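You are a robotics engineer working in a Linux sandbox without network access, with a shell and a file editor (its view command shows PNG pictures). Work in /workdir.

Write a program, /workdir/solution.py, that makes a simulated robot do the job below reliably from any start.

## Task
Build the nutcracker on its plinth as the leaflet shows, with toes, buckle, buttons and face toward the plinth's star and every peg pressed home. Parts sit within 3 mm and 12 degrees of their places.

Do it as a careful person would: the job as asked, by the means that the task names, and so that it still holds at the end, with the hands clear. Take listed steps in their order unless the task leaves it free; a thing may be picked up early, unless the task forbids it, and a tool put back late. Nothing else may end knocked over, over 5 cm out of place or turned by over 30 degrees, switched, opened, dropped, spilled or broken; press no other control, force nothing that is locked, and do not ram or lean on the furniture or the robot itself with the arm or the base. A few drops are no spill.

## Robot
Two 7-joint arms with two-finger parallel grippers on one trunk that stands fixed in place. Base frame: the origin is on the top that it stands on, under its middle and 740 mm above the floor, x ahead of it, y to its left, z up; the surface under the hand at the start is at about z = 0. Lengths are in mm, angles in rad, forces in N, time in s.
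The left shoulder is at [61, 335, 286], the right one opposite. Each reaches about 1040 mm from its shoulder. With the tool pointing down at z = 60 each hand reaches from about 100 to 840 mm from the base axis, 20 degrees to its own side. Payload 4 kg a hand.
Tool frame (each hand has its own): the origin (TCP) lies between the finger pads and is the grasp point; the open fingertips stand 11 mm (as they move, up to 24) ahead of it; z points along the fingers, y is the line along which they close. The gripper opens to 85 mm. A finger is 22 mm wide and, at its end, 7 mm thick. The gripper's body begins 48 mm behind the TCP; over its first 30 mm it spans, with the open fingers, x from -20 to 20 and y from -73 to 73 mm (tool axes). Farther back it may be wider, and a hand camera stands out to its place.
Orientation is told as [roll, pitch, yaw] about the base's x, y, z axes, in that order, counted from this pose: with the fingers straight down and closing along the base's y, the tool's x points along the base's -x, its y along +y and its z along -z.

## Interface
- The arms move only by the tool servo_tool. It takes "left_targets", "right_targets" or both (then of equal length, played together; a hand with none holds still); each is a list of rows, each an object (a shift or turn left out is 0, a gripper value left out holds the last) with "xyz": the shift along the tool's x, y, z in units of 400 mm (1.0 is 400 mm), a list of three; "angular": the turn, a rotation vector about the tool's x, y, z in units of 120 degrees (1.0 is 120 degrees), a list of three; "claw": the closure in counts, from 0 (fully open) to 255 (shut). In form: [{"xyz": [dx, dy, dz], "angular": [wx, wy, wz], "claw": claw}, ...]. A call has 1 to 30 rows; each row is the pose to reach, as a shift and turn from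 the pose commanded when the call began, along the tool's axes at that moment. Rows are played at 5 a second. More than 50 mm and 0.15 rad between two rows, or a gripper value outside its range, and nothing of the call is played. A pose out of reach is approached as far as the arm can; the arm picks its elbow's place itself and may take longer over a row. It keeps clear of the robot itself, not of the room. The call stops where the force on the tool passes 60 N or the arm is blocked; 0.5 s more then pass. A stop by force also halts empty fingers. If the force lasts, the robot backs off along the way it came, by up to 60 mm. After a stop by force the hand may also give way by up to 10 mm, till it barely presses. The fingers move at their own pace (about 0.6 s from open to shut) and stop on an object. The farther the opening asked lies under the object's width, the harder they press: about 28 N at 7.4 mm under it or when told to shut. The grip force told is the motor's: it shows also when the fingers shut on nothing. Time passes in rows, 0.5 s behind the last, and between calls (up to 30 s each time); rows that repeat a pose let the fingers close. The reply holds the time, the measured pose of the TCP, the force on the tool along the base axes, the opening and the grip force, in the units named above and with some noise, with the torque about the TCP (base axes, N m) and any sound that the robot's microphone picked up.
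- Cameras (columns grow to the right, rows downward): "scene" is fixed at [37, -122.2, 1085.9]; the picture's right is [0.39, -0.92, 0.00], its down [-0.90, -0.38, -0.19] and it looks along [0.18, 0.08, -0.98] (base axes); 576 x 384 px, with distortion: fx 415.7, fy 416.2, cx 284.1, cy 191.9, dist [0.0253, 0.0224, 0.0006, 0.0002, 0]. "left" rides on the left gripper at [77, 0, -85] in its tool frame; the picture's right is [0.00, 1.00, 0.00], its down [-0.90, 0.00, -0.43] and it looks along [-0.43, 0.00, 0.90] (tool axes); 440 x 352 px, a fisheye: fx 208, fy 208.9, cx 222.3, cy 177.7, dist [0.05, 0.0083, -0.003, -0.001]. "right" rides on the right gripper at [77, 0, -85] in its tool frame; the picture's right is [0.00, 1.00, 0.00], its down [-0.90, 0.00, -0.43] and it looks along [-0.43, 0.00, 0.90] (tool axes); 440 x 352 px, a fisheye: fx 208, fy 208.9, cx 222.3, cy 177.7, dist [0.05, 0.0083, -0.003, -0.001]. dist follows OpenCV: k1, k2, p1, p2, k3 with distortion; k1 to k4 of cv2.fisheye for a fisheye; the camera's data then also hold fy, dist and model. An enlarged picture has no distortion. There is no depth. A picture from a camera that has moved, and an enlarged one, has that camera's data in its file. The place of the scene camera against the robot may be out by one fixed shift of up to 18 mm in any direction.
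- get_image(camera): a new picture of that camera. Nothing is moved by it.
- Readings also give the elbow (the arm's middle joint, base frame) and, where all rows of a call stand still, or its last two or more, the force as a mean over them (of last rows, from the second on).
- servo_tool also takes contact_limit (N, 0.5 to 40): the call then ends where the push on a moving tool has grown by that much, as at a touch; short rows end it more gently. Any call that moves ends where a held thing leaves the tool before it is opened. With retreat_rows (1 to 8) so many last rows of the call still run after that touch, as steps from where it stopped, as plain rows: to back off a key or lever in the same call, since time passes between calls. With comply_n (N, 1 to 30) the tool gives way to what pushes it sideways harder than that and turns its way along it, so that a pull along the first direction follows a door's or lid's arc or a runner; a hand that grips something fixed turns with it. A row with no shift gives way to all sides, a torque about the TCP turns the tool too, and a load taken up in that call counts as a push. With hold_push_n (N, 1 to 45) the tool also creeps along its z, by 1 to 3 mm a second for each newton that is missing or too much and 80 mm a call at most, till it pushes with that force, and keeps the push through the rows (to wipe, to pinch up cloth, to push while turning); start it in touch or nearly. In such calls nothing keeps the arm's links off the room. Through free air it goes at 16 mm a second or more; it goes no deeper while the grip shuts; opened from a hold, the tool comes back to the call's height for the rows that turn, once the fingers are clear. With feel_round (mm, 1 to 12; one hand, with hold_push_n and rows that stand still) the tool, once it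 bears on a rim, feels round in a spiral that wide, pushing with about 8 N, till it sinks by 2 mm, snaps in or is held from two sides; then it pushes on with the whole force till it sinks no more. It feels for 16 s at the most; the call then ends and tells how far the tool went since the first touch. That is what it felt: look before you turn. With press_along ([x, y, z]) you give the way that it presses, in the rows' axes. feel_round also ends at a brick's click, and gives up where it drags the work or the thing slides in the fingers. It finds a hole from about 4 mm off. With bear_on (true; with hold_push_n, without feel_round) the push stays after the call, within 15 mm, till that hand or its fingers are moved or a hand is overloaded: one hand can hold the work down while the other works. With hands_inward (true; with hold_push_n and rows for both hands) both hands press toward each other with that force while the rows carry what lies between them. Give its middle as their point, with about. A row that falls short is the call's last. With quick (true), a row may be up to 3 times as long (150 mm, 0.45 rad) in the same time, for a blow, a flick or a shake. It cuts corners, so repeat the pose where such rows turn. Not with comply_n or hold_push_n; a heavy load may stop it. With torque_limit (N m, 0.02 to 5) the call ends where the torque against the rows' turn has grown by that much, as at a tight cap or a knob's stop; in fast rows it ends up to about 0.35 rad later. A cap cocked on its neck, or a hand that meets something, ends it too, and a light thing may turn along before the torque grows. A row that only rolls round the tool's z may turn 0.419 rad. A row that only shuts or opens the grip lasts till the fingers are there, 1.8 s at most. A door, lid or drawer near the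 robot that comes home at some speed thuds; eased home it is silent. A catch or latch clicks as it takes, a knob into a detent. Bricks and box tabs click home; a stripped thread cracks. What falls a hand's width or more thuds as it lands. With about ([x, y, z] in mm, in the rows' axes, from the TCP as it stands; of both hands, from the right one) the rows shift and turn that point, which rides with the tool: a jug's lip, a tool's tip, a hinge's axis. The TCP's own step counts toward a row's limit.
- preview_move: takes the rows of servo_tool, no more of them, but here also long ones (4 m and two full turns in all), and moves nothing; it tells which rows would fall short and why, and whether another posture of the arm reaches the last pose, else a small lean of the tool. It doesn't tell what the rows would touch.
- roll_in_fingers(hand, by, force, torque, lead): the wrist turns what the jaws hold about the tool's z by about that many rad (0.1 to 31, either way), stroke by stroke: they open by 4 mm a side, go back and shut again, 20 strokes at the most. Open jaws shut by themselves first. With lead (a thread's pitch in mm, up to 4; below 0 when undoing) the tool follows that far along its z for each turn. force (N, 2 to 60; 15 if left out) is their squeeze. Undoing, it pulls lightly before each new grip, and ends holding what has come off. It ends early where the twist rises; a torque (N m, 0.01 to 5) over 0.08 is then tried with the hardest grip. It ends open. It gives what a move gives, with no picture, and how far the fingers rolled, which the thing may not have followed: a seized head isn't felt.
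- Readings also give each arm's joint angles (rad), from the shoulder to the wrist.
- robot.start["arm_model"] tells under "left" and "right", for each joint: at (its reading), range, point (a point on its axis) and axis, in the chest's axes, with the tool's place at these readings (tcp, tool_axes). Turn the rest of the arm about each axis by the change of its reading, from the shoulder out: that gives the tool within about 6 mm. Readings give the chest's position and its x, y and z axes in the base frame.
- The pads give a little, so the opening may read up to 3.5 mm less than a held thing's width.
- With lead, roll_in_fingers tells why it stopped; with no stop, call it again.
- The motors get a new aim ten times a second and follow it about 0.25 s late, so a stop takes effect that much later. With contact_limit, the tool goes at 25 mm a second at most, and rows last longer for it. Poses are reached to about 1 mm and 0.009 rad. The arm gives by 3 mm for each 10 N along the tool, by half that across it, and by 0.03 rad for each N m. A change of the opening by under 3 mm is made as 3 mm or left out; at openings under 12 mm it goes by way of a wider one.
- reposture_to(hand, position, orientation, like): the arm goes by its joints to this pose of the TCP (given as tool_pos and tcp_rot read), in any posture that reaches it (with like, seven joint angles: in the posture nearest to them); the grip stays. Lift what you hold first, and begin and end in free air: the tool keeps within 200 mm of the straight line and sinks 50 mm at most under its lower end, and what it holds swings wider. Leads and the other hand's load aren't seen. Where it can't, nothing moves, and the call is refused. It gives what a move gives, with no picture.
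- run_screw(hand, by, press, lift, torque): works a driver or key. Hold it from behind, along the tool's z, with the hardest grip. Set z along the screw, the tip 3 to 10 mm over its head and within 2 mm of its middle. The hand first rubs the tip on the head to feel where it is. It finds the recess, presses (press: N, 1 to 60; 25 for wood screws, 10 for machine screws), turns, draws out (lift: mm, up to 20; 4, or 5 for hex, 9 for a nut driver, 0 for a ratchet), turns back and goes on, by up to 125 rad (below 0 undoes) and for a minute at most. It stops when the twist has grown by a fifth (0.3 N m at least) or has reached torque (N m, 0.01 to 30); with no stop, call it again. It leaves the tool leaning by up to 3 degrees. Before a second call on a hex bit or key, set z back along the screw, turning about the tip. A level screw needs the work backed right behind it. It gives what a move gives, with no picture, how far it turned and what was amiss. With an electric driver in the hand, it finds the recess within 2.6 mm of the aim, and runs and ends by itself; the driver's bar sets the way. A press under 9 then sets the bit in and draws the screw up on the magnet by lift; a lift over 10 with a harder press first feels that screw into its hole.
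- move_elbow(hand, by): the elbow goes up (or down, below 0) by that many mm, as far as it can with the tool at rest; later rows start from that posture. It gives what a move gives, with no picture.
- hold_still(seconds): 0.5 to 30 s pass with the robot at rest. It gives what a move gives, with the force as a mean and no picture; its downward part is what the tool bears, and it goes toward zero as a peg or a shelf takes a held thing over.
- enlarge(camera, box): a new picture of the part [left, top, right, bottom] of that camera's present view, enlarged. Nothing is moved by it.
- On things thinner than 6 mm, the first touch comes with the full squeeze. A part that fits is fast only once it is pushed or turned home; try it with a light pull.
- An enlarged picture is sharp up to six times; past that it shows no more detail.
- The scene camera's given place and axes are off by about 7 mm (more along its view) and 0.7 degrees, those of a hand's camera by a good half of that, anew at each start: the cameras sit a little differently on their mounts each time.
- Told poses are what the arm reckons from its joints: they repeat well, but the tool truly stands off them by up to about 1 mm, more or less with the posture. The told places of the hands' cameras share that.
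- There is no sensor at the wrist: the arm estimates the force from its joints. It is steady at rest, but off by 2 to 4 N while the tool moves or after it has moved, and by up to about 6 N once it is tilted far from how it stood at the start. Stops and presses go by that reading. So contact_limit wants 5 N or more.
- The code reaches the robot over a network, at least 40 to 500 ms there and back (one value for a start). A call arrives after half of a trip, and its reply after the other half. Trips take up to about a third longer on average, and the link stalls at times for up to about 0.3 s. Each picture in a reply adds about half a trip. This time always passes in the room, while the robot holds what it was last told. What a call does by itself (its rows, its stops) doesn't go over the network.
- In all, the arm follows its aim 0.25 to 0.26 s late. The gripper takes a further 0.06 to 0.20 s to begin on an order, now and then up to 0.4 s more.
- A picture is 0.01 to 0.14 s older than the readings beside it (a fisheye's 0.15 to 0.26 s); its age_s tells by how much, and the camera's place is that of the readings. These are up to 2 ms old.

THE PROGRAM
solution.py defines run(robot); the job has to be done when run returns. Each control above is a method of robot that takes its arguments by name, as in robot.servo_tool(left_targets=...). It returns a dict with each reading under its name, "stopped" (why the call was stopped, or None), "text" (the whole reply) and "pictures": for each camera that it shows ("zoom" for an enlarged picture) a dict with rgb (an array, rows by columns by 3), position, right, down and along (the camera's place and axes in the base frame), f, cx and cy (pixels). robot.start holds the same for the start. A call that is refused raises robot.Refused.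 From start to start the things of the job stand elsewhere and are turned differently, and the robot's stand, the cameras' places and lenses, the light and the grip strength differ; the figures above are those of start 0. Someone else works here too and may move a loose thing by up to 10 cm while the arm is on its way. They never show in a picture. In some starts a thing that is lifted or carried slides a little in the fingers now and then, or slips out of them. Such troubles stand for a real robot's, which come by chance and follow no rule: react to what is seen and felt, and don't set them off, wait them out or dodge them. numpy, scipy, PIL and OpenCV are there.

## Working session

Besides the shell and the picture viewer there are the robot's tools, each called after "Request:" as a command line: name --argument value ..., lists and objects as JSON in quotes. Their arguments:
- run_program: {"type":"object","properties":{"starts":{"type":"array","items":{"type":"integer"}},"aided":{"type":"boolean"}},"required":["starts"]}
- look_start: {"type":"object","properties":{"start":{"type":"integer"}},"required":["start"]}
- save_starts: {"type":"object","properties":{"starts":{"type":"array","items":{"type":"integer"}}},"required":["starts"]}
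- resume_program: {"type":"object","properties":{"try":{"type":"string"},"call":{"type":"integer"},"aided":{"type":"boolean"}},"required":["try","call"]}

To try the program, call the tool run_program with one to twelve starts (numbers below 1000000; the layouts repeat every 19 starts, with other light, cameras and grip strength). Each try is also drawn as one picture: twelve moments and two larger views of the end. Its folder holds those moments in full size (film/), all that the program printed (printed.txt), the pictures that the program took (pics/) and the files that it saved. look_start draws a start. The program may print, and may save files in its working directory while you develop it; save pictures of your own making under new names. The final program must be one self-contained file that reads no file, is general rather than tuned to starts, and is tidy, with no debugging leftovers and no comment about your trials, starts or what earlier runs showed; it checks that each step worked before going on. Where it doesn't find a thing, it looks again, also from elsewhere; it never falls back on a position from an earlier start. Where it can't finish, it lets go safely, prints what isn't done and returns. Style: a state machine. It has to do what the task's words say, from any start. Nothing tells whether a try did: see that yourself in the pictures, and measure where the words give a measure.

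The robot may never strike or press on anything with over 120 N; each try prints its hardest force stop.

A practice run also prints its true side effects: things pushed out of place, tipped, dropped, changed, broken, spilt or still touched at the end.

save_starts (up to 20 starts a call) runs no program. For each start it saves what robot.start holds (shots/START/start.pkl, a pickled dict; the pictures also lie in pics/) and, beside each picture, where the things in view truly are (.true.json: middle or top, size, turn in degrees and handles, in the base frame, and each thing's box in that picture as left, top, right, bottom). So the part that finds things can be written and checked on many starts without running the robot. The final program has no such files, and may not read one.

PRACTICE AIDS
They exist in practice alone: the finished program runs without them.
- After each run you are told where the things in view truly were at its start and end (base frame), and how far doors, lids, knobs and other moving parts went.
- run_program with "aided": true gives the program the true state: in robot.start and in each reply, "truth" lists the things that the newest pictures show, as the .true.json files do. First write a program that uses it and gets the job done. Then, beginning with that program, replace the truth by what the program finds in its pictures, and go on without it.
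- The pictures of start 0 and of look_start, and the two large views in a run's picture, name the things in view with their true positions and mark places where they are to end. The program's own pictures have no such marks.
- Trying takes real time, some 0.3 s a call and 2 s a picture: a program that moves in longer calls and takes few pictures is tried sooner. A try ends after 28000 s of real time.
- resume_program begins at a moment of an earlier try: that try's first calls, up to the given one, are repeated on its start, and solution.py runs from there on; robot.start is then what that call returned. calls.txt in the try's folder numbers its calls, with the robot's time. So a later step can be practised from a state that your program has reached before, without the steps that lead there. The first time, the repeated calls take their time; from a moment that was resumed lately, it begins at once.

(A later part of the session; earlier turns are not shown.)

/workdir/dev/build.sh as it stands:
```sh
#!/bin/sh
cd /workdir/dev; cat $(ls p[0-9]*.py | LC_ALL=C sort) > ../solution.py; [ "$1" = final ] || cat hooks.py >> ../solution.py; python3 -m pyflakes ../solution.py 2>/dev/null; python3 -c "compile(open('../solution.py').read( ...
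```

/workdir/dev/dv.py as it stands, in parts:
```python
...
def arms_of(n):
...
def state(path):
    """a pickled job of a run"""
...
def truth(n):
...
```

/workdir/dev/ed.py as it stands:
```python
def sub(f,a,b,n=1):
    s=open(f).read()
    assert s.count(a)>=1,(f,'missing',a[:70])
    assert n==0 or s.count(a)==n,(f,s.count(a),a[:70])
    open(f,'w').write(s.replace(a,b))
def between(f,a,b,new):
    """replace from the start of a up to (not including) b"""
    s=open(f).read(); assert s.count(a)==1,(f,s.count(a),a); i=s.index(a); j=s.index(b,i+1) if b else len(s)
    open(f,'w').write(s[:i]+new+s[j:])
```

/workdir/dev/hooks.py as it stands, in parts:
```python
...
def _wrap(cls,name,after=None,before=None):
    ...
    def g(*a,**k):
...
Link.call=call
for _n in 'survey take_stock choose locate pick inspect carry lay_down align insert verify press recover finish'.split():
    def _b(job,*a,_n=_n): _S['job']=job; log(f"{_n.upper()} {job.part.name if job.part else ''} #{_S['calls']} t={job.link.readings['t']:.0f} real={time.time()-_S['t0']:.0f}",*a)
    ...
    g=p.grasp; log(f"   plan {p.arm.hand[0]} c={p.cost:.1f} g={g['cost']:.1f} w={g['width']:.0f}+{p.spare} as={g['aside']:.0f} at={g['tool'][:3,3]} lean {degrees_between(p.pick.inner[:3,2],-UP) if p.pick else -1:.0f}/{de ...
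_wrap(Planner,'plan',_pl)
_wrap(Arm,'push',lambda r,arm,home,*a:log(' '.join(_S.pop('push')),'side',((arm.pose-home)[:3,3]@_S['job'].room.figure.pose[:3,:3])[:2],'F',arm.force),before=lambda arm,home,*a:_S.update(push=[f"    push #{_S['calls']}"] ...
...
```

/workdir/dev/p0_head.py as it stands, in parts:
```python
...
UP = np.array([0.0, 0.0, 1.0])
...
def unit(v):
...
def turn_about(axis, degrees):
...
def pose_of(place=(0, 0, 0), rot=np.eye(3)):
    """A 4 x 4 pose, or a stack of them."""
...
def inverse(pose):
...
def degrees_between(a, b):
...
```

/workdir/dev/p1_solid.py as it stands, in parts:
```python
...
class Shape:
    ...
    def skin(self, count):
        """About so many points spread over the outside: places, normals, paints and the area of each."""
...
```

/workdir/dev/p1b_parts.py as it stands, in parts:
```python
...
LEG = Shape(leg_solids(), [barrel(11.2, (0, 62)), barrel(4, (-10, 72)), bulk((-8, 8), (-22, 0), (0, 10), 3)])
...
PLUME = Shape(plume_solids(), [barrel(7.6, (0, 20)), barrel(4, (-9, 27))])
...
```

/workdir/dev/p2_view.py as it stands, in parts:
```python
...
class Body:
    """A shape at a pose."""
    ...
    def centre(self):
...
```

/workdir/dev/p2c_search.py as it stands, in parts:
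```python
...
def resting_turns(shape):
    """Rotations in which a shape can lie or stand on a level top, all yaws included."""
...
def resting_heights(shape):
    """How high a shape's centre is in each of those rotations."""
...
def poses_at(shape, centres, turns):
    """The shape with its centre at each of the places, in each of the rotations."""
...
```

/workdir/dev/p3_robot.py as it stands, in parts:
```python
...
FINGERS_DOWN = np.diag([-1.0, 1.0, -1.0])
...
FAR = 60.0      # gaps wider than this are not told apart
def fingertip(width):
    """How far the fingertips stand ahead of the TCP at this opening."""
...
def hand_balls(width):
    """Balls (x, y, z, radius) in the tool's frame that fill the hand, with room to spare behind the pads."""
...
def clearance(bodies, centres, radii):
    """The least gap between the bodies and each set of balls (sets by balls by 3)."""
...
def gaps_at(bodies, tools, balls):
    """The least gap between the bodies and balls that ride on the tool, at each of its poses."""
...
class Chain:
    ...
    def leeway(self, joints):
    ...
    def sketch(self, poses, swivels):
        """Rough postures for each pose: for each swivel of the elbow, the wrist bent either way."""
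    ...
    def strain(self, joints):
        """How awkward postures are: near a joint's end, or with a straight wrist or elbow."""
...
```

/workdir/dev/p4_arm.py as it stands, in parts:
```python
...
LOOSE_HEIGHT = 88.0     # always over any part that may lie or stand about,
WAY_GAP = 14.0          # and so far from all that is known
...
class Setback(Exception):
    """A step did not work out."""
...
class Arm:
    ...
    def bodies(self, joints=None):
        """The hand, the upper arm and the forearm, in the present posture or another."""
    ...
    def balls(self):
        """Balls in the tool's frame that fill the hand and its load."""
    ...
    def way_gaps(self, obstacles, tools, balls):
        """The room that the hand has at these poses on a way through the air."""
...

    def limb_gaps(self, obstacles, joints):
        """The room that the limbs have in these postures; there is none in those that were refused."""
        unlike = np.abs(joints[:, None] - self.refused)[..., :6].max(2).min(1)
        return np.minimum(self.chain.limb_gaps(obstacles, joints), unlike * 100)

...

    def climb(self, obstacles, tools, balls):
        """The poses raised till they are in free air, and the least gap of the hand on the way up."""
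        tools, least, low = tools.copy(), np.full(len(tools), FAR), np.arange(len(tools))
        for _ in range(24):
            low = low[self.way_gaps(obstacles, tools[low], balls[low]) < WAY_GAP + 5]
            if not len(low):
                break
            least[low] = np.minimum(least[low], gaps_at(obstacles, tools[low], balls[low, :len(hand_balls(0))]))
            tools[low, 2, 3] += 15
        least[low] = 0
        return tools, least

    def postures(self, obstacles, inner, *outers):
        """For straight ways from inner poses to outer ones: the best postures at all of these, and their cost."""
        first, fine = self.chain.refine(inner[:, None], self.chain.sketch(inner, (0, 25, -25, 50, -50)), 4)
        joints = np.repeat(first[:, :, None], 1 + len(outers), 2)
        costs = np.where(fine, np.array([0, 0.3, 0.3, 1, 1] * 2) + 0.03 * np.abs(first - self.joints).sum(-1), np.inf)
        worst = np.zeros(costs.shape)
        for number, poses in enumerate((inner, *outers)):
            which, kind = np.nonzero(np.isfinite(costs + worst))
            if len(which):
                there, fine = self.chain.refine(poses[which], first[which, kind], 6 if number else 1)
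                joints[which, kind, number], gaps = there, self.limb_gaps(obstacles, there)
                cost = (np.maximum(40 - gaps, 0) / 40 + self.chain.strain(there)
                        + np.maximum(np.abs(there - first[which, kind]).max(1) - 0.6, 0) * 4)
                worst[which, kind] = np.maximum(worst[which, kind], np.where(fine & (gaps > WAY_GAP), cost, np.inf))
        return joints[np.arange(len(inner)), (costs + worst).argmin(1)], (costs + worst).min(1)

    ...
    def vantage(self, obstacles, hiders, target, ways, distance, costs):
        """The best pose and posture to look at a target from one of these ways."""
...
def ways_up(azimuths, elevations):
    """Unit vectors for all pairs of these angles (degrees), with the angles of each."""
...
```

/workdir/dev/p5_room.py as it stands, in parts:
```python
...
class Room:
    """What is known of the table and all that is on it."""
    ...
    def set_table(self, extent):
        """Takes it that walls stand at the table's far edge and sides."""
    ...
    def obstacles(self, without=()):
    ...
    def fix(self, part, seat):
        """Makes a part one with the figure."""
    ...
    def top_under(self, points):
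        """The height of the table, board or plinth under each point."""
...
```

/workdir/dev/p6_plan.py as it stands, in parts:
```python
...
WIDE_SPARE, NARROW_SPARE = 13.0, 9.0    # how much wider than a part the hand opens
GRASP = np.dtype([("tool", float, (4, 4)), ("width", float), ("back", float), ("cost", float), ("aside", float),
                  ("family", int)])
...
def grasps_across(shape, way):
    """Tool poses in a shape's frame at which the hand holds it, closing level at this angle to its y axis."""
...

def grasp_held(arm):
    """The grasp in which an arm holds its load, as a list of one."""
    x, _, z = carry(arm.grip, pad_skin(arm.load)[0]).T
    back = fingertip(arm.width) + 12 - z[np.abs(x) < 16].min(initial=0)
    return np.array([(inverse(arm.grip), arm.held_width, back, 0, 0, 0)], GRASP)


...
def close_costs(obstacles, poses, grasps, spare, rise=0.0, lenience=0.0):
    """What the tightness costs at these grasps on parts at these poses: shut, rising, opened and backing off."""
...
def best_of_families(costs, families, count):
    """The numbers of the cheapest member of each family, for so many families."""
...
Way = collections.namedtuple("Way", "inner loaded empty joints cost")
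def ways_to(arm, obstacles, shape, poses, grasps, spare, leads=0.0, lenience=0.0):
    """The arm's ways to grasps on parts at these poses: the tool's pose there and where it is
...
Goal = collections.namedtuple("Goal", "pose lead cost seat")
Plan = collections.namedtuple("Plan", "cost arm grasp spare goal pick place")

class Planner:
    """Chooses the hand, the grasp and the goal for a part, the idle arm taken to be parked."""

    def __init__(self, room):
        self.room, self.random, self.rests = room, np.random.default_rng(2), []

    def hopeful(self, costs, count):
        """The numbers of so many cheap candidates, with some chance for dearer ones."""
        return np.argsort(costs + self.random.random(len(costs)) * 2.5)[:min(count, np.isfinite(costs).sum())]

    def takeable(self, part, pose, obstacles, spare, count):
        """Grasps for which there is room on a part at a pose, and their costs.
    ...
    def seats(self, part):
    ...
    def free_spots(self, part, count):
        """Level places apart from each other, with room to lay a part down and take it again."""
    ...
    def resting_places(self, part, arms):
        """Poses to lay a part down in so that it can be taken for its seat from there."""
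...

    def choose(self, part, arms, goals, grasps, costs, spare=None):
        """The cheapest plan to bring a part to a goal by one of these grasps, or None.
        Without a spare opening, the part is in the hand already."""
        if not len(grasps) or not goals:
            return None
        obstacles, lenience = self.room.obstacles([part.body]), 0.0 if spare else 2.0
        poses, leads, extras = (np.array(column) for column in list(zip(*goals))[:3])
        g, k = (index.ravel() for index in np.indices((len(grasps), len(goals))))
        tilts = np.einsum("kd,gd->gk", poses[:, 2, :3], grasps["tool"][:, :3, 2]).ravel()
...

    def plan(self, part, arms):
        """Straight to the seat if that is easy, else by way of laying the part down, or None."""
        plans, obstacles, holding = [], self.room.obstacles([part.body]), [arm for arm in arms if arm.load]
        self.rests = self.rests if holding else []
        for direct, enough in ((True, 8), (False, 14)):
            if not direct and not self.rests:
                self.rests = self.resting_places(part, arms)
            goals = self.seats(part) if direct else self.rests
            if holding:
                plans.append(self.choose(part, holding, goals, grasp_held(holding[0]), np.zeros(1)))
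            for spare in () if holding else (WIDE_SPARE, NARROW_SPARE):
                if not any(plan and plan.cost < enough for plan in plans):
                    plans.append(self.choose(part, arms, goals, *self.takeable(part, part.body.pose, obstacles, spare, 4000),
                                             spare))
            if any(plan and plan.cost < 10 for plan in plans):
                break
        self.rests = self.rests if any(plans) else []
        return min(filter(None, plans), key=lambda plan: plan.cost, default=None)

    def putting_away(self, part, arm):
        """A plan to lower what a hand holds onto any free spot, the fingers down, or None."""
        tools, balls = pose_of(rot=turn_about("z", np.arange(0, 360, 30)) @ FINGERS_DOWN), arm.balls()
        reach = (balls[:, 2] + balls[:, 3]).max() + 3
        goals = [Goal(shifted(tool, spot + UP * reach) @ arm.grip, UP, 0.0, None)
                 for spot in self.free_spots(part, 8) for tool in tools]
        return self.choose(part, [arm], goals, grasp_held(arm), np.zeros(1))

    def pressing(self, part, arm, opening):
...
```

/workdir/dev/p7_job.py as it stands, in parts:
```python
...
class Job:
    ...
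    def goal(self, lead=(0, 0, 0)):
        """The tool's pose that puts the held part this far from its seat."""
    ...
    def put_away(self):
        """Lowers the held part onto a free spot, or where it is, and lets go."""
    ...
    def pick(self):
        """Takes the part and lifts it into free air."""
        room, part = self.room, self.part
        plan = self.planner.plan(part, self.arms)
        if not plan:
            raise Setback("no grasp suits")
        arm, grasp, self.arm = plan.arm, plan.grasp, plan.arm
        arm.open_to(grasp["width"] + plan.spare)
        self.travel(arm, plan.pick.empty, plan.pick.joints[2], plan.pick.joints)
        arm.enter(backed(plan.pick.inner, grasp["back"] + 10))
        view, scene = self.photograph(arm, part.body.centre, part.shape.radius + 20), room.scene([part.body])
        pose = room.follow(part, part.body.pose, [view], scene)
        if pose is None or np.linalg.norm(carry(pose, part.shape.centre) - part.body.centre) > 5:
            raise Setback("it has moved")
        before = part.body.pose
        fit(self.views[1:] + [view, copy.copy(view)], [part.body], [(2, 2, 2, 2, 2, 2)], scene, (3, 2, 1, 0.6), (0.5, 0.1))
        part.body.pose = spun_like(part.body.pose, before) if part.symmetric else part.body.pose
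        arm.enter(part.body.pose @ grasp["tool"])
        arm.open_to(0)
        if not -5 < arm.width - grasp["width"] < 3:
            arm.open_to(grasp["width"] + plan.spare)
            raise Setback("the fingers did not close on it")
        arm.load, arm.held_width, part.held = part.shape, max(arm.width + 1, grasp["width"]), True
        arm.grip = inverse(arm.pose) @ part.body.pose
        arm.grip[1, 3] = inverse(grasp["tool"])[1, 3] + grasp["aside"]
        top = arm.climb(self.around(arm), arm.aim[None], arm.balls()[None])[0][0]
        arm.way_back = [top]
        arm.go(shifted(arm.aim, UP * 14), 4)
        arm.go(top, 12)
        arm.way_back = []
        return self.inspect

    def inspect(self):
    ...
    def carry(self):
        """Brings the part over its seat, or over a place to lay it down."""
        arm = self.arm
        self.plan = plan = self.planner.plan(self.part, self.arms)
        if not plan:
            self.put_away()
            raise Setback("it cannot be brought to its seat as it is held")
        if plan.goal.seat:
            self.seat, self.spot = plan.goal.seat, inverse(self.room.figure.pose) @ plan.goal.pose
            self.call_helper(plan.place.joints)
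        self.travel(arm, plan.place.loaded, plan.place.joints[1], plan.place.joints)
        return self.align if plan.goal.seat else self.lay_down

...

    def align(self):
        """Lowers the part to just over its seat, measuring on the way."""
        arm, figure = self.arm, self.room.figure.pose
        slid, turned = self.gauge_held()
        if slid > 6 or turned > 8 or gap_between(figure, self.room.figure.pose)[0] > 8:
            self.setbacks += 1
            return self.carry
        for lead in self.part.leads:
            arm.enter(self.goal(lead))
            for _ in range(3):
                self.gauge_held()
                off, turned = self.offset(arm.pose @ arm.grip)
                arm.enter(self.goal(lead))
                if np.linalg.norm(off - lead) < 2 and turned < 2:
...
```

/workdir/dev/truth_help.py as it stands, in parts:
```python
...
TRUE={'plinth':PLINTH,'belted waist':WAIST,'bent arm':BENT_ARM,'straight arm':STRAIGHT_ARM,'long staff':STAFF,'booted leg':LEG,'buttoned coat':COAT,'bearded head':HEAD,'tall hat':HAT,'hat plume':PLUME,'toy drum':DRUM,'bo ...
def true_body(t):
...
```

```bash
cd /workdir/dev; cat truth_help.py | head -30; cat > t_drop.py <<'E'
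exec(open('dv.py').read())
# t_drop.py layout part-index count : dropped parts in random resting poses
def room_of(n,rng):
    A=arms_of(n); room=Room(A); T=truth(n); g=lambda s:[t for t in T if s in t['name']]
    room.figure=true_body(g('plinth')[0]); room.boards=[true_body(g('body board')[0]),true_body(g('head board')[0])]; room.leaflet=true_body(g('leaflet')[0])
    room.set_table(np.array([(-50,room.leaflet.centre[0]+130),(room.boards[1].centre[1]-330,room.boards[0].centre[1]+360)]))
    used=[]
    for p in room.parts:
        t=[t for t in T if TRUE[t['name']] is p.shape and t not in used][0]; used.append(t); p.body=true_body(t)
        if t['tilt']>30:
            R=resting_turns(p.shape); H=resting_heights(p.shape); k=rng.choice(np.nonzero(np.abs(R[:,2,2])<0.3)[0] if p.shape is not LEG else np.nonzero((np.abs(R[:,2,2])<0.3)&(H<12))[0])
            p.body=Body(p.shape,poses_at(p.shape,np.array([[*t['centre'][:2],H[k]]]),R[k:k+1])[0])
    for a in A:
        a.parked=a.vantage(room.obstacles(),[],a.mirror*(330,400,0),ways_up([180,150,210],[80,70])[0],520,np.zeros(6)); a.floor=LOOSE_HEIGHT
    return A,room
def chain(P,p,A):
    out=[]
    for _ in range(4):
        pl=P.plan(p,A)
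        if not pl: return out+['NONE'],None
        out.append(f"{pl.arm.hand[0]}{pl.cost:.0f}({degrees_between(pl.pick.inner[:3,2],-UP):.0f}/{degrees_between(pl.place.inner[:3,2],-UP):.0f})")
        if pl.goal.seat: return out,pl
        p.body=Body(p.shape,pl.goal.pose)
    return out+['LOOP'],None
def drop(room,p,rng,k):
    R=resting_turns(p.shape); H=resting_heights(p.shape); n=len(R)//18
    for _ in range(200):
        j=k%n+n*rng.integers(18); c=p.body.centre+(room.figure.centre-p.body.centre)*rng.random()+rng.normal(0,40,3); c[2]=room.top_under(c[None])[0]+H[j]
        pose=poses_at(p.shape,c[None],R[j:j+1])[0]
        if clearance(room.obstacles([p.body]),carry(pose,p.shape.skin(200)[0])[None],0)[0]>-0.5 and clearance(room.obstacles([p.body,room.table,*room.boards]),carry(pose,p.shape.skin(200)[0])[None],0)[0]>12: return Body(p.shape,pose),-R[j][2]
if __name__=='__main__':
  if sys.argv[1]=='all':
    for n in map(int,sys.argv[2:]):
        A,room=room_of(n,np.random.default_rng(n)); P=Planner(room); o=[]; t=time.time()
        for p in room.parts:
            out,pl=chain(P,p,A); o.append('>'.join(out)); room.fix(p,pl.goal.seat if pl else p.seats[0])
        print(n,' '.join(o),f'{time.time()-t:.0f}s',flush=True)
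  else:
    i=int(sys.argv[1])
    for k in map(int,sys.argv[2].split(',')):
      o=[]
      for n in map(int,sys.argv[3].split(',')):
        rng=np.random.default_rng(n*100+k); A,room=room_of(n,rng); P=Planner(room)
        for p in room.parts[:i]: room.fix(p,p.seats[0])
        p=room.parts[i]; p.body,down=drop(room,p,rng,k); o.append('>'.join(chain(P,p,A)[0]))
      print(p.name,down.round(1),' | '.join(o),flush=True)
E
export OMP_NUM_THREADS=1 OPENBLAS_NUM_THREADS=1; (timeout 570 python3 t_drop.py all 0 1 2 3 4 5 6 7 8 > /tmp/a.txt 2>&1 &  timeout 570 python3 t_drop.py all 9 10 11 12 13 14 15 16 17 18 > /tmp/b.txt 2>&1; wait); cat /tmp/a.txt /tmp/b.txt
```

```text
import pickle,time
TRUE={'plinth':PLINTH,'belted waist':WAIST,'bent arm':BENT_ARM,'straight arm':STRAIGHT_ARM,'long staff':STAFF,'booted leg':LEG,'buttoned coat':COAT,'bearded head':HEAD,'tall hat':HAT,'hat plume':PLUME,'toy drum':DRUM,'body board':BODY_BOARD,'head board':HEAD_BOARD,'nutcracker leaflet':LEAFLET}
def true_body(t):
    sh=TRUE[t['name']]; R=turn_about('z',t['yaw']); c=np.array(t['centre'],float)
    if sh is LEAFLET: return Body(sh,pose_of(c*[1,1,0]+R@[0,-96,3],R@LEAFLET_LEAN))
    if t['tilt']>10:
        return Body(Shape([block('hand',(-30,30),(-30,30),(-20,20))]),pose_of(c))
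    return Body(sh,pose_of(c-R@sh.centre,R))
0 l6(60/30) l3(15/15) r3(15/15) l3(15/15) l1(0/0) r4(15/15) r4(15/15) r6(45/45) r4(44/45) NONE r2(15/15) 30s
1 l5(45/45) l3(15/15) r3(15/15) l3(15/15) l2(0/0) r4(15/15) r4(15/15) r8(60/30) l6(1/90) r10(18/75) r2(15/15) 13s
2 l16(30/30)>r12(48/45) l4(30/30) r5(15/15) l5(30/30) l2(15/15) r5(15/15) r4(0/0) l6(20/90) r4(44/45) NONE r3(15/15) 22s
3 l2(15/15) l3(15/15) r3(45/45) l3(15/15) l2(0/0) r4(0/0) r3(15/15) l4(30/60) r4(29/60) r11(20/90) r2(0/0) 16s
4 l5(30/60) NONE l4(15/15) l2(15/15) l2(0/0) r4(15/15) r4(0/0) l7(29/29)>r5(46/45) r4(29/60) l5(0/0) r2(0/0) 23s
5 l12(45/45)>l5(15/75) l3(30/30) r3(15/15) l4(30/30) l2(30/30) r5(15/15) r4(0/0) l3(45/45) l4(1/90) l8(3/90) r2(0/0) 18s
6 l13(30/30)>r6(45/45) l3(30/30) r4(30/30) r3(0/0) l2(15/15) r3(15/15) r3(15/15) r7(60/30) r4(44/45) r16(27/27)>r8(3/90) r2(0/0) 20s
7 l5(60/30) r3(15/15) r3(15/15) r3(0/0) l2(15/15) r4(15/15) r4(0/0) l8(15/15)>r6(25/75) r4(44/45) r16(33/33)>l8(3/90) r2(15/15) 23s
8 r14(38/38)>l5(41/60) r3(15/15) r14(20/20)>r4(60/30) r3(0/0) l2(15/15) r4(15/15) r3(0/0) l2(15/15) l6(1/90) r17(33/33)>r8(3/90) r2(0/0) 24s
9 l5(60/30) l12(30/30)>r7(60/30) l3(0/0) l3(15/15) r4(45/45) r4(0/0) r4(15/15) l5(0/90) l4(14/75) l8(3/90) r2(0/0) 27s
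10 NONE l2(15/15) r4(30/30) l3(15/15) l1(0/0) r4(15/15) r4(15/15) l10(20/21)>l5(63/30) r4(29/60) NONE r2(15/15) 27s
11 l11(48/45) l2(15/15) r3(45/45) l2(15/15) l1(0/0) r4(15/15) r4(15/15) l8(20/22)>l4(45/45) r3(15/15) NONE r2(0/0) 21s
12 NONE l3(15/15) r2(15/15) l4(54/45) l1(15/15) r4(15/15) r3(0/0) l5(45/45) r5(59/30) r16(18/18)>l6(3/90) r2(0/0) 20s
13 l6(45/45) l2(15/15) r4(30/30) l3(15/15) l2(0/0) r4(0/0) r4(15/15) l4(0/90) r4(59/30) r9(18/75) r2(0/0) 12s
14 l5(41/60) l2(15/15) r6(30/60) l2(15/15) l1(0/0) r4(0/0) r4(0/0) l3(16/75) r4(44/45) r16(18/18)>r7(3/90) r2(0/0) 15s
15 r7(41/60) l3(15/15) r3(45/45) l3(0/0) l6(15/15)>r4(60/30) r3(0/0) r3(15/15) l2(0/0) r3(15/15) NONE r2(0/0) 20s
16 l5(56/45) l12(15/15)>r7(45/45) l3(15/15) l3(15/15) l1(0/0) r4(0/0) l4(15/15) l1(0/0) l6(1/90) l4(0/0) l3(15/15) 17s
17 NONE l3(30/30) r4(15/15) l3(15/15) l2(15/15) r4(15/15) r4(0/0) l2(15/15) r5(47/45) NONE r2(0/0) 17s
18 l2(30/30) NONE r5(45/45) l3(15/15) l3(61/30) r4(15/15) r4(0/0) l4(16/75) l6(1/90) l13(20/90) r2(0/0) 14s
```

```bash
cd /workdir/dev; cat > t.py <<'E'
__name__='x'; exec(open('t_drop.py').read())
for n,i in ((0,9),(2,9),(10,9),(11,9),(15,9),(17,9),(4,1),(18,1),(10,0),(12,0),(17,0)):
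    A,room=room_of(n,np.random.default_rng(n)); P=Planner(room)
    for p in room.parts[:i]: room.fix(p,p.seats[0])
    p=room.parts[i]; ob=room.obstacles([p.body])
    gap=clearance(ob[1:],carry(p.body.pose,p.shape.skin(200)[0])[None],0)[0]
    g,c=P.takeable(p,p.body.pose,ob,NARROW_SPARE,4000)
    s=f"{n} {p.name} {p.body.centre.round()} ax {p.body.pose[:3,2].round(1)} gap {gap:.0f} grasps {len(g)} min {c.min() if len(c) else 0:.1f}"
    if len(g):
        k=best_of_families(c,g['family'],60)
        for a in A: s+=f" {a.hand[0]}:{ways_to(a,ob+a.other.bodies(a.other.parked[1]),p.shape,p.body.pose,g[k],NARROW_SPARE).cost.min():.1f}"
        s+=f" rests {len(P.resting_places(p,A))} spots {len(P.free_spots(p,5))}"
    print(s)
g=grasps_across(PLUME,0)
for f in np.unique(g['family']): x=g[g['family']==f]; b=x[x['cost'].argmin()]; print(f,len(x),f"{b['cost']:.1f}",b['tool'][:3,3].round(),end=' | ')
E
python3 t.py
```

```text
0 plume [ 215. -328.    8.] ax [-0.2 -1.  -0. ] gap 44 grasps 706 min 2.8 l:3.0 r:1.6 rests 119 spots 5
2 plume [ 146. -279.    8.] ax [-0.1  1.  -0. ] gap 8 grasps 0 min 0.0
10 plume [ 248. -422.    8.] ax [ 0.5  0.9 -0. ] gap 6 grasps 30 min 5.5 l:inf r:inf rests 120 spots 5
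11 plume [ 258. -364.    8.] ax [ 0.1 -1.  -0. ] gap 8 grasps 0 min 0.0
15 plume [ 253. -331.    8.] ax [-0.5 -0.9 -0. ] gap 2 grasps 0 min 0.0
17 plume [ 201. -364.    8.] ax [-0.3  1.  -0. ] gap 4 grasps 0 min 0.0
4 second leg [212. 322.  12.] ax [-1.   0.1 -0.2] gap 15 grasps 2045 min 1.0 l:0.4 r:2.3 rests 76 spots 5
18 second leg [150. 357.  10.] ax [ 0.8 -0.7  0. ] gap 15 grasps 873 min 2.4 l:inf r:inf rests 43 spots 5
10 first leg [221. 372.  12.] ax [-0.4  0.9 -0.2] gap 25 grasps 2744 min 1.0 l:0.7 r:2.7 rests 265 spots 5
12 first leg [249. 354.  10.] ax [-0.8 -0.6  0. ] gap -7 grasps 962 min 2.0 l:0.6 r:2.9 rests 240 spots 5
17 first leg [196. 308.  10.] ax [0.2 1.  0. ] gap 6 grasps 229 min 4.3 l:1.8 r:2.6 rests 232 spots 5
-135 138 1.5 [-6.  0.  2.] | -120 154 1.5 [-8.  0.  6.] | -105 157 1.5 [-8.  0.  7.] | -90 149 1.5 [-7.  0.  9.] | -75 155 1.5 [-8.  0. 11.] | -60 141 1.5 [-7.  0. 14.] | -45 137 1.5 [-7.  0. 15.] | -30 123 1.5 [-3.  0. 18.] | -15 119 1.5 [-1.  0. 17.] | 0 118 1.5 [ 0.  0. 17.] | 15 118 1.5 [ 1.  0. 17.] | 30 121 1.5 [ 3.  0. 18.] | 45 135 1.5 [ 7.  0. 15.] | 60 152 1.5 [ 7.  0. 14.] | 75 157 1.5 [ 8.  0. 11.] | 90 150 1.5 [7. 0. 9.] | 105 157 1.5 [8. 0. 7.] | 120 142 1.5 [8. 0. 6.] | 135 139 1.5 [6. 0. 2.] | 
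```

```bash
cd /workdir/dev; cat > t.py <<'E'
__name__='x'; exec(open('t_drop.py').read())
for n in (2,7):
    job=state(f'014_start{n}/state*choose.pkl'); T=truth(n)
    for p in job.room.parts:
        t=min([t for t in T if TRUE[t['name']] is p.shape],key=lambda t:np.linalg.norm(p.body.centre-t['centre']))
        R=p.body.pose[:3,:3]; az=lambda v:round(np.degrees(np.arctan2(v[1],v[0])))
        if t['tilt']>30: print(n,p.name,'yaw',t['yaw'],'x',az(R[:,0]),round(R[2,0],1),'y',az(R[:,1]),round(R[2,1],1),'z',az(R[:,2]))
for n in range(19):
    T=truth(n); b=true_body([t for t in T if 'head board' in t['name']][0]); t=[t for t in T if 'plume' in t['name']][0]
    by=[t for t in T if 'head board' in t['name']][0]['yaw']
    print(n,carry(inverse(b.pose),t['centre'])[:2].round(),t['tilt'],(t['yaw']-by)%180,end=' | ')
E
python3 t.py
```

```text
2 first leg yaw -46.0 x -39 0.9 y 126 0.4 z -142
2 head yaw 176.0 x 176 -0.5 y -179 0.8 z 87
2 hat yaw 84.0 x 87 0.4 y 74 -0.9 z 175
2 plume yaw -36.0 x -53 0.7 y -43 -0.7 z 42
7 first leg yaw -145.0 x -143 0.9 y 27 0.4 z 118
7 head yaw -65.0 x 161 1.0 y 24 0.0 z 114
7 hat yaw -177.0 x -175 1.0 y -8 0.2 z 82
7 plume yaw -137.0 x 58 -0.0 y -50 -1.0 z 148
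0 [  -4. -163.] 90 149.0 | 1 [  13. -153.] 90 8.0 | 2 [  60. -126.] 90 57.0 | 3 [  47. -141.] 90 61.0 | 4 [ 70. -60.] 0 0.0 | 5 [  20. -148.] 90 109.0 | 6 [  50. -164.] 90 58.0 | 7 [  12. -145.] 90 133.0 | 8 [  23. -127.] 90 152.0 | 9 [  65. -160.] 90 55.0 | 10 [ 102. -127.] 90 132.0 | 11 [  28. -126.] 90 127.0 | 12 [ 107. -123.] 90 42.0 | 13 [  85. -149.] 90 137.0 | 14 [  78. -123.] 90 45.0 | 15 [  11. -122.] 90 68.0 | 16 [ 70. -60.] 0 0.0 | 17 [  29. -123.] 90 63.0 | 18 [  20. -157.] 90 148.0 | 
```

```bash
cd /workdir/dev; python3 - <<'E'
from ed import *
sub('t_drop.py',"""            p.body=Body(p.shape,poses_at(p.shape,np.array([[*t['centre'][:2],H[k]]]),R[k:k+1])[0])""",
"""            Q=turn_about('z',t['yaw']+(90 if int(os.environ.get('FLIP',0)) else -90)-np.degrees(np.arctan2(R[k][1,2],R[k][0,2])))@R[k]
            p.body=Body(p.shape,poses_at(p.shape,np.array([[*t['centre'][:2],H[k]]]),Q[None])[0])""")
E
export OMP_NUM_THREADS=1 OPENBLAS_NUM_THREADS=1; L=$(seq 0 18); (FLIP=0 timeout 570 python3 t_drop.py all $L > /tmp/a.txt 2>&1 &  FLIP=1 timeout 570 python3 t_drop.py all $L > /tmp/b.txt 2>&1; wait); for f in a b; do awk '{print $1,$2,$3,"..",$9,$10,$11}' /tmp/$f.txt | grep -e NONE -e LOOP -e '[lr]1[4-9]'; echo; done
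```

```text
2 NONE l4(30/30) .. l6(20/90) r5(44/45) NONE
3 l2(15/15) l3(15/15) .. l4(0/90) r4(44/45) NONE
4 r11(0/0)>l4(15/75) NONE .. l4(46/45) l4(14/75) l5(0/0)
6 r11(45/45) r3(0/0) .. l7(15/15)>r4(60/30) l8(44/45) NONE
7 r10(25/75) r3(0/0) .. r6(45/45) r8(34/60) r17(27/27)>r8(3/90)
8 NONE r3(15/15) .. l2(15/15) l6(1/90) r18(33/33)>r8(18/75)
10 NONE l2(15/15) .. r8(60/30) r4(29/60) r12(12/105)
12 l15(18/18)>l4(30/60) l3(15/15) .. l7(15/15)>l3(60/30) r4(44/45) NONE
14 l9(19/19)>l4(41/60) l2(15/15) .. l4(25/75) r4(29/60) NONE
17 NONE l3(30/30) .. l2(15/15) r4(44/45) l20(18/18)>l7(3/90)
18 l2(30/30) NONE .. l3(16/75) l6(1/90) l12(20/90)

1 NONE l3(15/15) .. l7(15/15)>r5(0/90) r5(47/45) r10(18/75)
2 l14(30/30)>r5(60/30) l4(30/30) .. l5(20/90) l5(1/90) l20(18/18)>l7(3/90)
3 l2(15/15) l3(15/15) .. l3(45/45) l5(1/90) NONE
4 l5(30/60) NONE .. l7(20/20)>l3(46/45) r4(29/60) l5(0/0)
6 l10(25/75) r3(15/15) .. l7(0/0)>r4(45/45) r5(47/45) NONE
7 l5(30/60) r3(15/15) .. l8(20/22)>r4(45/45) r5(47/45) r16(33/33)>l8(3/90)
8 r12(26/26)>l7(26/75) r3(15/15) .. l2(15/15) r5(29/60) r18(27/27)>r9(12/105)
10 NONE l2(15/15) .. l10(15/15)>r6(36/60) l5(14/75) r18(18/18)>r7(3/90)
11 r11(0/0)>l5(60/30) l2(15/15) .. l4(45/45) r3(15/15) r19(18/18)>r7(3/90)
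12 NONE l3(15/15) .. l7(15/15)>l4(45/45) l6(1/90) NONE
14 l4(41/60) l2(15/15) .. r8(63/30) l6(20/90) NONE
15 l7(59/45) l2(15/15) .. l2(0/0) r4(0/0) NONE
17 r16(30/30)>l7(30/60) l4(15/15) .. l2(15/15) l6(1/90) NONE
18 l2(30/30) NONE .. l3(31/60) r5(61/30) l12(20/90)
```

```bash
cd /workdir/dev; cat > t.py <<'E'
__name__='x'; exec(open('t_drop.py').read())
for n,i,fl in ((2,0,0),(4,1,0),(8,0,0),(10,0,0),(17,0,0),(18,1,0),(1,0,1),(12,0,1),(3,9,0),(6,9,0),(2,9,0),(12,9,0),(14,9,0),(15,9,1)):
    os.environ['FLIP']=str(fl); A,room=room_of(n,np.random.default_rng(n)); P=Planner(room)
    for p in room.parts[:i]: room.fix(p,p.seats[0])
    p=room.parts[i]; ob=room.obstacles([p.body])
    gap=clearance(ob[1:],carry(p.body.pose,p.shape.skin(200)[0])[None],0)[0]
    g,c=P.takeable(p,p.body.pose,ob,NARROW_SPARE,4000)
    s=f"{n} {p.name} {p.body.centre.round()} ax {p.body.pose[:3,2].round(1)} y {p.body.pose[:3,1].round(1)} gap {gap:.0f} grasps {len(g)} min {c.min() if len(c) else 0:.1f}"
    if len(g):
        k=best_of_families(c,g['family'],60)
        for a in A: s+=f" {a.hand[0]}:{(ways_to(a,ob+a.other.bodies(a.other.parked[1]),p.shape,p.body.pose,g[k],NARROW_SPARE).cost+c[k]).min():.1f}"
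        s+=f" rests {len(P.resting_places(p,A))}"
    print(s)
E
python3 t.py
```

```text
2 first leg [ 38. 467.  10.] ax [-0.7 -0.7  0. ] y [-0.7  0.7  0.2] gap 60 grasps 2044 min 2.0 l:6.2 r:inf rests 145
4 second leg [212. 322.  12.] ax [-1.   0.1 -0.2] y [-0.2  0.   1. ] gap 15 grasps 2045 min 1.0 l:1.9 r:4.3 rests 76
8 first leg [197. 332.  12.] ax [ 0.2 -1.  -0.2] y [ 0.  -0.2  1. ] gap 1 grasps 1199 min 2.6 l:6.0 r:6.5 rests 248
10 first leg [221. 372.  12.] ax [ 0.5 -0.8 -0.2] y [ 0.1 -0.2  1. ] gap 19 grasps 2588 min 1.0 l:3.0 r:4.4 rests 266
17 first leg [196. 308.  10.] ax [ 0.1 -1.   0. ] y [1.  0.1 0.2] gap -0 grasps 6 min 6.6 l:inf r:inf rests 230
18 second leg [150. 357.  10.] ax [-1.   0.2  0. ] y [0.2 1.  0.2] gap 10 grasps 619 min 2.7 l:inf r:inf rests 43
1 first leg [195. 405.  10.] ax [-0.7  0.7  0. ] y [-0.7 -0.7  0.2] gap 40 grasps 2447 min 2.1 l:5.1 r:6.6 rests 295
12 first leg [249. 354.  10.] ax [-0.2  1.   0. ] y [1.  0.2 0.2] gap -5 grasps 26 min 4.7 l:inf r:inf rests 241
3 plume [ 245. -368.    8.] ax [ 0.4  0.9 -0. ] y [-0.3  0.2  0.9] gap 20 grasps 554 min 2.8 l:7.2 r:6.0 rests 120
6 plume [ 188. -422.    8.] ax [-0.5 -0.9 -0. ] y [-0.7  0.4  0.6] gap 43 grasps 649 min 2.8 l:7.8 r:7.3 rests 120
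2 plume [ 146. -279.    8.] ax [-0.6 -0.8 -0. ] y [-0.8  0.6  0. ] gap 5 grasps 0 min 0.0
12 plume [ 252. -377.    8.] ax [-0.7 -0.7 -0. ] y [-0.6  0.6  0.6] gap -2 grasps 26 min 5.6 l:inf r:inf rests 120
14 plume [ 252. -399.    8.] ax [-0.7 -0.7 -0. ] y [-0.5  0.6 -0.6] gap -1 grasps 22 min 5.8 l:10.7 r:9.3 rests 120
15 plume [ 253. -331.    8.] ax [-0.4 -0.9 -0. ] y [-0.3  0.2 -0.9] gap 3 grasps 0 min 0.0
```

```bash
cd /workdir/dev; python3 - <<'E'
from ed import *
f='p3_robot.py'
sub(f,'''    def limb_gaps(self''','''    def reach_costs(self, poses):
        """About how awkward it is to reach each pose."""
        joints = self.sketch(poses, (0, 40, -40))
        return np.where(self.leeway(joints).min(-1) > 0, self.strain(joints), 15).min(1)

    def limb_gaps(self''')
f='p4_arm.py'
between(f,'    def climb(self','    def postures(','''    def climb(self, obstacles, tools, balls):
        """The poses raised till they are in free air, slanting off the arm's own base where that is near,
        and the least gap on the way up."""
        tools, least, low = tools.copy(), np.full(len(tools), FAR), np.arange(len(tools))
        outward = (tools[:, :3, 3] - self.chain.shoulder) * (1, 1, 0)
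        slants = np.linalg.norm(outward, axis=1) < 150
        for number in range(24):
            low = low[self.way_gaps(obstacles, tools[low], balls[low]) < WAY_GAP + 5]
            if not len(low):
                break
            least[low] = np.minimum(least[low], gaps_at(obstacles, tools[low], balls[low, :len(hand_balls(0))]))
            for k in [low[slants[low]]] if number > 1 and slants[low].any() else []:
                least[k] = np.minimum(least[k], gaps_at(obstacles, tools[k], balls[k]) + 3)
            tools[low, :3, 3] += 15 * UP + 8 * unit(outward[low]) * slants[low, None]
        least[low] = 0
        return tools, least

''')
f='p6_plan.py'
between(f,'    def choose(self','    def plan(self','''    def choose(self, part, arm, goals, grasps, costs, spare=None):
        """The cheapest plan for an arm to bring a part to a goal by one of these grasps, or None.
        Without a spare opening, the part is in the hand already."""
        if not len(grasps) or not goals:
            return None
        obstacles, lenience = self.room.obstacles([part.body]), 0.0 if spare else 2.0
        around, pick = obstacles + arm.other.bodies(arm.other.parked[1]), None
        poses, leads, extras = (np.array(column) for column in list(zip(*goals))[:3])

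        def picks(chosen):
            return ways_to(arm, around, part.shape, part.body.pose, grasps[chosen], spare)

        hopes = costs
        if spare:
            firsts = best_of_families(costs, grasps["family"], len(grasps))
            by_family = dict(zip(grasps["family"][firsts], np.minimum(picks(firsts).cost, 10)))
            hopes = costs + [by_family[family] for family in grasps["family"]]
        g, k = (index.ravel() for index in np.indices((len(grasps), len(goals))))
        tilts = np.einsum("kd,gd->gk", poses[:, 2, :3], grasps["tool"][:, :3, 2]).ravel()
        pairs = self.hopeful(hopes[g] + extras[k] + 1.5 * tilts + 20 * np.maximum(tilts - 0.3, 0), 9000)
        g, k = g[pairs], k[pairs]
        hopes = hopes[g] + extras[k] + arm.chain.reach_costs(poses[k] @ grasps["tool"][g])
        pairs = self.hopeful(hopes, 4000)
        g, k = g[pairs], k[pairs]
        close = close_costs(obstacles, poses[k], grasps[g], NARROW_SPARE, leads[0, 2], lenience)
        pairs = best_of_families(hopes[pairs] + close, grasps["family"][g] * len(goals) + k, 200)
        if not len(pairs):
            return None
        g, k = g[pairs], k[pairs]
        place = ways_to(arm, around, part.shape, poses[k], grasps[g], NARROW_SPARE, leads[k], lenience)
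        costs = costs[g] + extras[k] + close[pairs] + place.cost
        if spare:
            taken, index = np.unique(g, return_inverse=True)
            pick = Way(*(column[index] for column in picks(taken)))
            costs += pick.cost + (WIDE_SPARE - spare) / 5
        n = costs.argmin()
        pick, place = (way and Way(*(column[n] for column in way)) for way in (pick, place))
        return Plan(costs[n], arm, grasps[g[n]], spare, goals[k[n]], pick, place) if np.isfinite(costs[n]) else None

''')
between(f,'    def plan(self','    def putting_away','''    def plan(self, part, arms):
        """Straight to the seat if that is easy, else by way of laying the part down, or None."""
        plans, obstacles, holding = [], self.room.obstacles([part.body]), [arm for arm in arms if arm.load]
        self.rests = self.rests if holding else []
        for direct, enough in ((True, 8), (False, 14)):
            if not direct and not self.rests:
                self.rests = self.resting_places(part, arms)
            goals = self.seats(part) if direct else self.rests
            plans += [self.choose(part, arm, goals, grasp_held(arm), np.zeros(1)) for arm in holding]
            for spare in () if holding else (WIDE_SPARE, NARROW_SPARE):
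                if not any(plan and plan.cost < enough for plan in plans):
                    grasps, costs = self.takeable(part, part.body.pose, obstacles, spare, 4000)
                    plans += [self.choose(part, arm, goals, grasps, costs, spare) for arm in arms]
            if any(plan and plan.cost < 10 for plan in plans):
                break
        self.rests = self.rests if any(plans) else []
        return cheapest(plans)

    def freeing(self, part, arms):
        """A plan that only takes a part, anyhow, out of a place where no proper grasp suits, or None."""
        obstacles, grasps = self.room.obstacles([part.body]), rough_grasps(part.body)
        costs = grasps["cost"] + close_costs(obstacles, part.body.pose, grasps, NARROW_SPARE)
        fine = np.isfinite(costs) & (grasps["width"] < 85 - NARROW_SPARE)
        return cheapest([self.choose(part, arm, [Goal(part.body.pose, UP, 0.0, None)], grasps[fine], costs[fine],
                                     NARROW_SPARE) for arm in arms])

''')
sub(f,'return self.choose(part, [arm], goals, grasp_held(arm), np.zeros(1))','return self.choose(part, arm, goals, grasp_held(arm), np.zeros(1))')
sub(f,'''

class Planner:''','''

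def cheapest(plans):
    return min(filter(None, plans), key=lambda plan: plan.cost, default=None)


class Planner:''')
sub(f,'''def grasp_held(arm):''','''def rough_grasps(body):
    """Grasps from above at any yaw, round whatever of a lying part comes between the pads."""
    points, found = carry(body.pose, body.shape.skin(200)[0]), []
    middle = np.append(points[:, :2].mean(0), points[:, 2].min() + 4)
    for family, (yaw, lean) in enumerate(itertools.product(range(0, 360, 15), (0, -20, 20))):
        rot = turn_about("z", yaw) @ turn_about("y", lean) @ FINGERS_DOWN
        x, y, z = ((points - middle) @ rot).T
        for across in np.arange(-4, 5) * body.shape.radius / 8:
            between = y[np.abs(x - across) < 12.5]
            if len(between) > 20:
                width = min(np.ptp(between), 85)
                place = middle + rot @ (across, between.min() + width / 2, -fingertip(width))
                place[2] += abs(rot[2, 0]) * 11 - rot[2, 0] * across
                found.append((inverse(body.pose) @ pose_of(place, rot), width, 12 - z.min(),
                              abs(across) / body.shape.radius * 8 + width / 15, 0, family))
    return np.array(found, GRASP)


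def grasp_held(arm):''')
f='p7_job.py'
sub(f,'''        plan = self.planner.plan(part, self.arms)
        if not plan:
            raise Setback("no grasp suits")
''','''        proper = self.planner.plan(part, self.arms)
        plan = proper if proper and proper.cost < 16 else self.planner.freeing(part, self.arms) or proper
        if not plan:
            raise Setback("no grasp suits")
''')
sub(f,'''        if not -5 < arm.width - grasp["width"] < 3:''','''        if not (grasp["width"] - 5 if plan is proper else 0) < arm.width - 1 < grasp["width"] + 2 or arm.width < 3:''')
sub(f,'''        arm.load, arm.held_width, part.held = part.shape, max(arm.width + 1, grasp["width"]), True
''','''        arm.load, arm.held_width, part.held = part.shape, arm.width + np.clip(grasp["width"] - arm.width, 1, 3.5), True
''')
sub(f,'''        arm.way_back = []
        return self.inspect
''','''        arm.way_back = []
        return self.inspect if plan is proper else self.set_aside
''')
sub(f,'''            self.put_away()
            raise Setback("it cannot be brought to its seat as it is held")
''','''            return self.set_aside
''')
sub(f,'''    def align(self):''','''    def set_aside(self):
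        """Puts the part down anyhow, to take it anew."""
        self.setbacks += 1
        self.put_away()
        return self.locate

    def align(self):''')
sub(f,'''        if not (grasp["width"] - 5 if plan is proper else 0) < arm.width - 1 < grasp["width"] + 2 or arm.width < 3:''',
'''        if not max(grasp["width"] - 5 if plan is proper else 0, 3) < arm.width < grasp["width"] + 3:''')
sub('hooks.py',"lay_down align","lay_down set_aside align")
sub('hooks.py',"_wrap(Planner,'plan',_pl)","_wrap(Planner,'plan',_pl); _wrap(Planner,'freeing',_pl)")
sub('t_drop.py',"        if not pl: return out+['NONE'],None","        if not pl or pl.cost>=16:\n            fr=P.freeing(p,A)\n            if fr or not pl: return out+[f'FREE{fr.cost:.0f}w{fr.grasp[\"width\"]:.0f}' if fr else 'NONE'],None")
E
export OMP_NUM_THREADS=1 OPENBLAS_NUM_THREADS=1; L=$(seq 0 18); (FLIP=0 timeout 570 python3 t_drop.py all $L > /tmp/a.txt 2>&1 &  FLIP=1 timeout 570 python3 t_drop.py all $L > /tmp/b.txt 2>&1; wait); for f in a b; do awk '{print $1,$2,$3,"..",$9,$10,$11,$13}' /tmp/$f.txt | grep -e NONE -e LOOP -e FREE -e '[lr]1[4-9]'; tail -1 /tmp/$f.txt; done
```

```text
2 l15(30/30)>r9(0/0)>r5(60/30) l4(30/30) .. l6(20/90) r5(44/45) FREE11w30 30s
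4 r11(0/0)>l4(15/75) FREE8w22 .. l4(46/45) l4(14/75) r4(15/15) 24s
5 r14(30/30)>l5(15/75) l3(30/30) .. l4(11/90) l4(14/75) l8(3/90) 26s
7 r10(25/75) r3(0/0) .. r6(45/45) r4(59/30) r16(42/42)>r8(3/90) 26s
8 l13(23/23)>l7(26/75) r3(15/15) .. l2(15/15) l6(1/90) FREE10w20 33s
10 FREE9w34 l2(15/15) .. r8(60/30) r4(29/60) r12(12/105) 23s
12 l15(18/18)>l4(30/60) l3(15/15) .. l7(15/15)>l3(60/30) r4(44/45) FREE9w24 35s
14 l10(19/19)>l5(41/60) l2(15/15) .. l4(25/75) r4(29/60) FREE9w23 29s
15 r8(33/75) l3(15/15) .. l2(0/0) r2(15/15) FREE11w34 22s
17 NONE l3(30/30) .. l2(15/15) r4(44/45) l20(18/18)>r7(3/90) 28s
18 l2(30/30) l13(30/30)>l5(60/30) r6(48/45) l3(15/15) l6(19/19)>l3(61/30) r4(15/15) r4(0/0) l3(16/75) l6(1/90) l12(20/90) r2(15/15) 27s
2 l12(30/30)>r6(60/30) l4(30/30) .. l5(20/90) l5(1/90) FREE11w30 22s
4 l5(30/60) FREE8w23 .. l7(20/20)>l3(61/30) r4(29/60) r4(15/15) 26s
7 l5(30/60) r3(15/15) .. l8(11/11)>r5(60/30) r5(47/45) r18(33/33)>r8(3/90) 30s
8 r12(26/26)>l7(26/75) r3(15/15) .. l2(15/15) r5(47/45) FREE10w21 30s
10 FREE9w47 l2(15/15) .. l10(15/15)>r6(36/60) l5(14/75) FREE7w28 32s
11 r12(0/0)>l5(60/30) l2(15/15) .. l4(45/45) r3(15/15) FREE9w29 25s
12 FREE13w75 l3(15/15) .. l7(15/15)>l4(45/45) l6(1/90) FREE9w26 37s
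14 l4(41/60) l2(15/15) .. r8(63/30) l6(20/90) FREE9w26 19s
15 l7(59/45) l2(15/15) .. l2(0/0) r2(15/15) FREE10w34 25s
17 r16(30/30)>l7(30/60) l4(15/15) .. l2(15/15) l6(1/90) NONE 29s
18 l2(30/30) l12(30/30)>l5(60/30) r10(30/30)>l4(30/60) l3(15/15) l3(61/30) r4(15/15) r4(0/0) l3(31/60) r5(47/45) l12(20/90) r2(0/0) 26s
```

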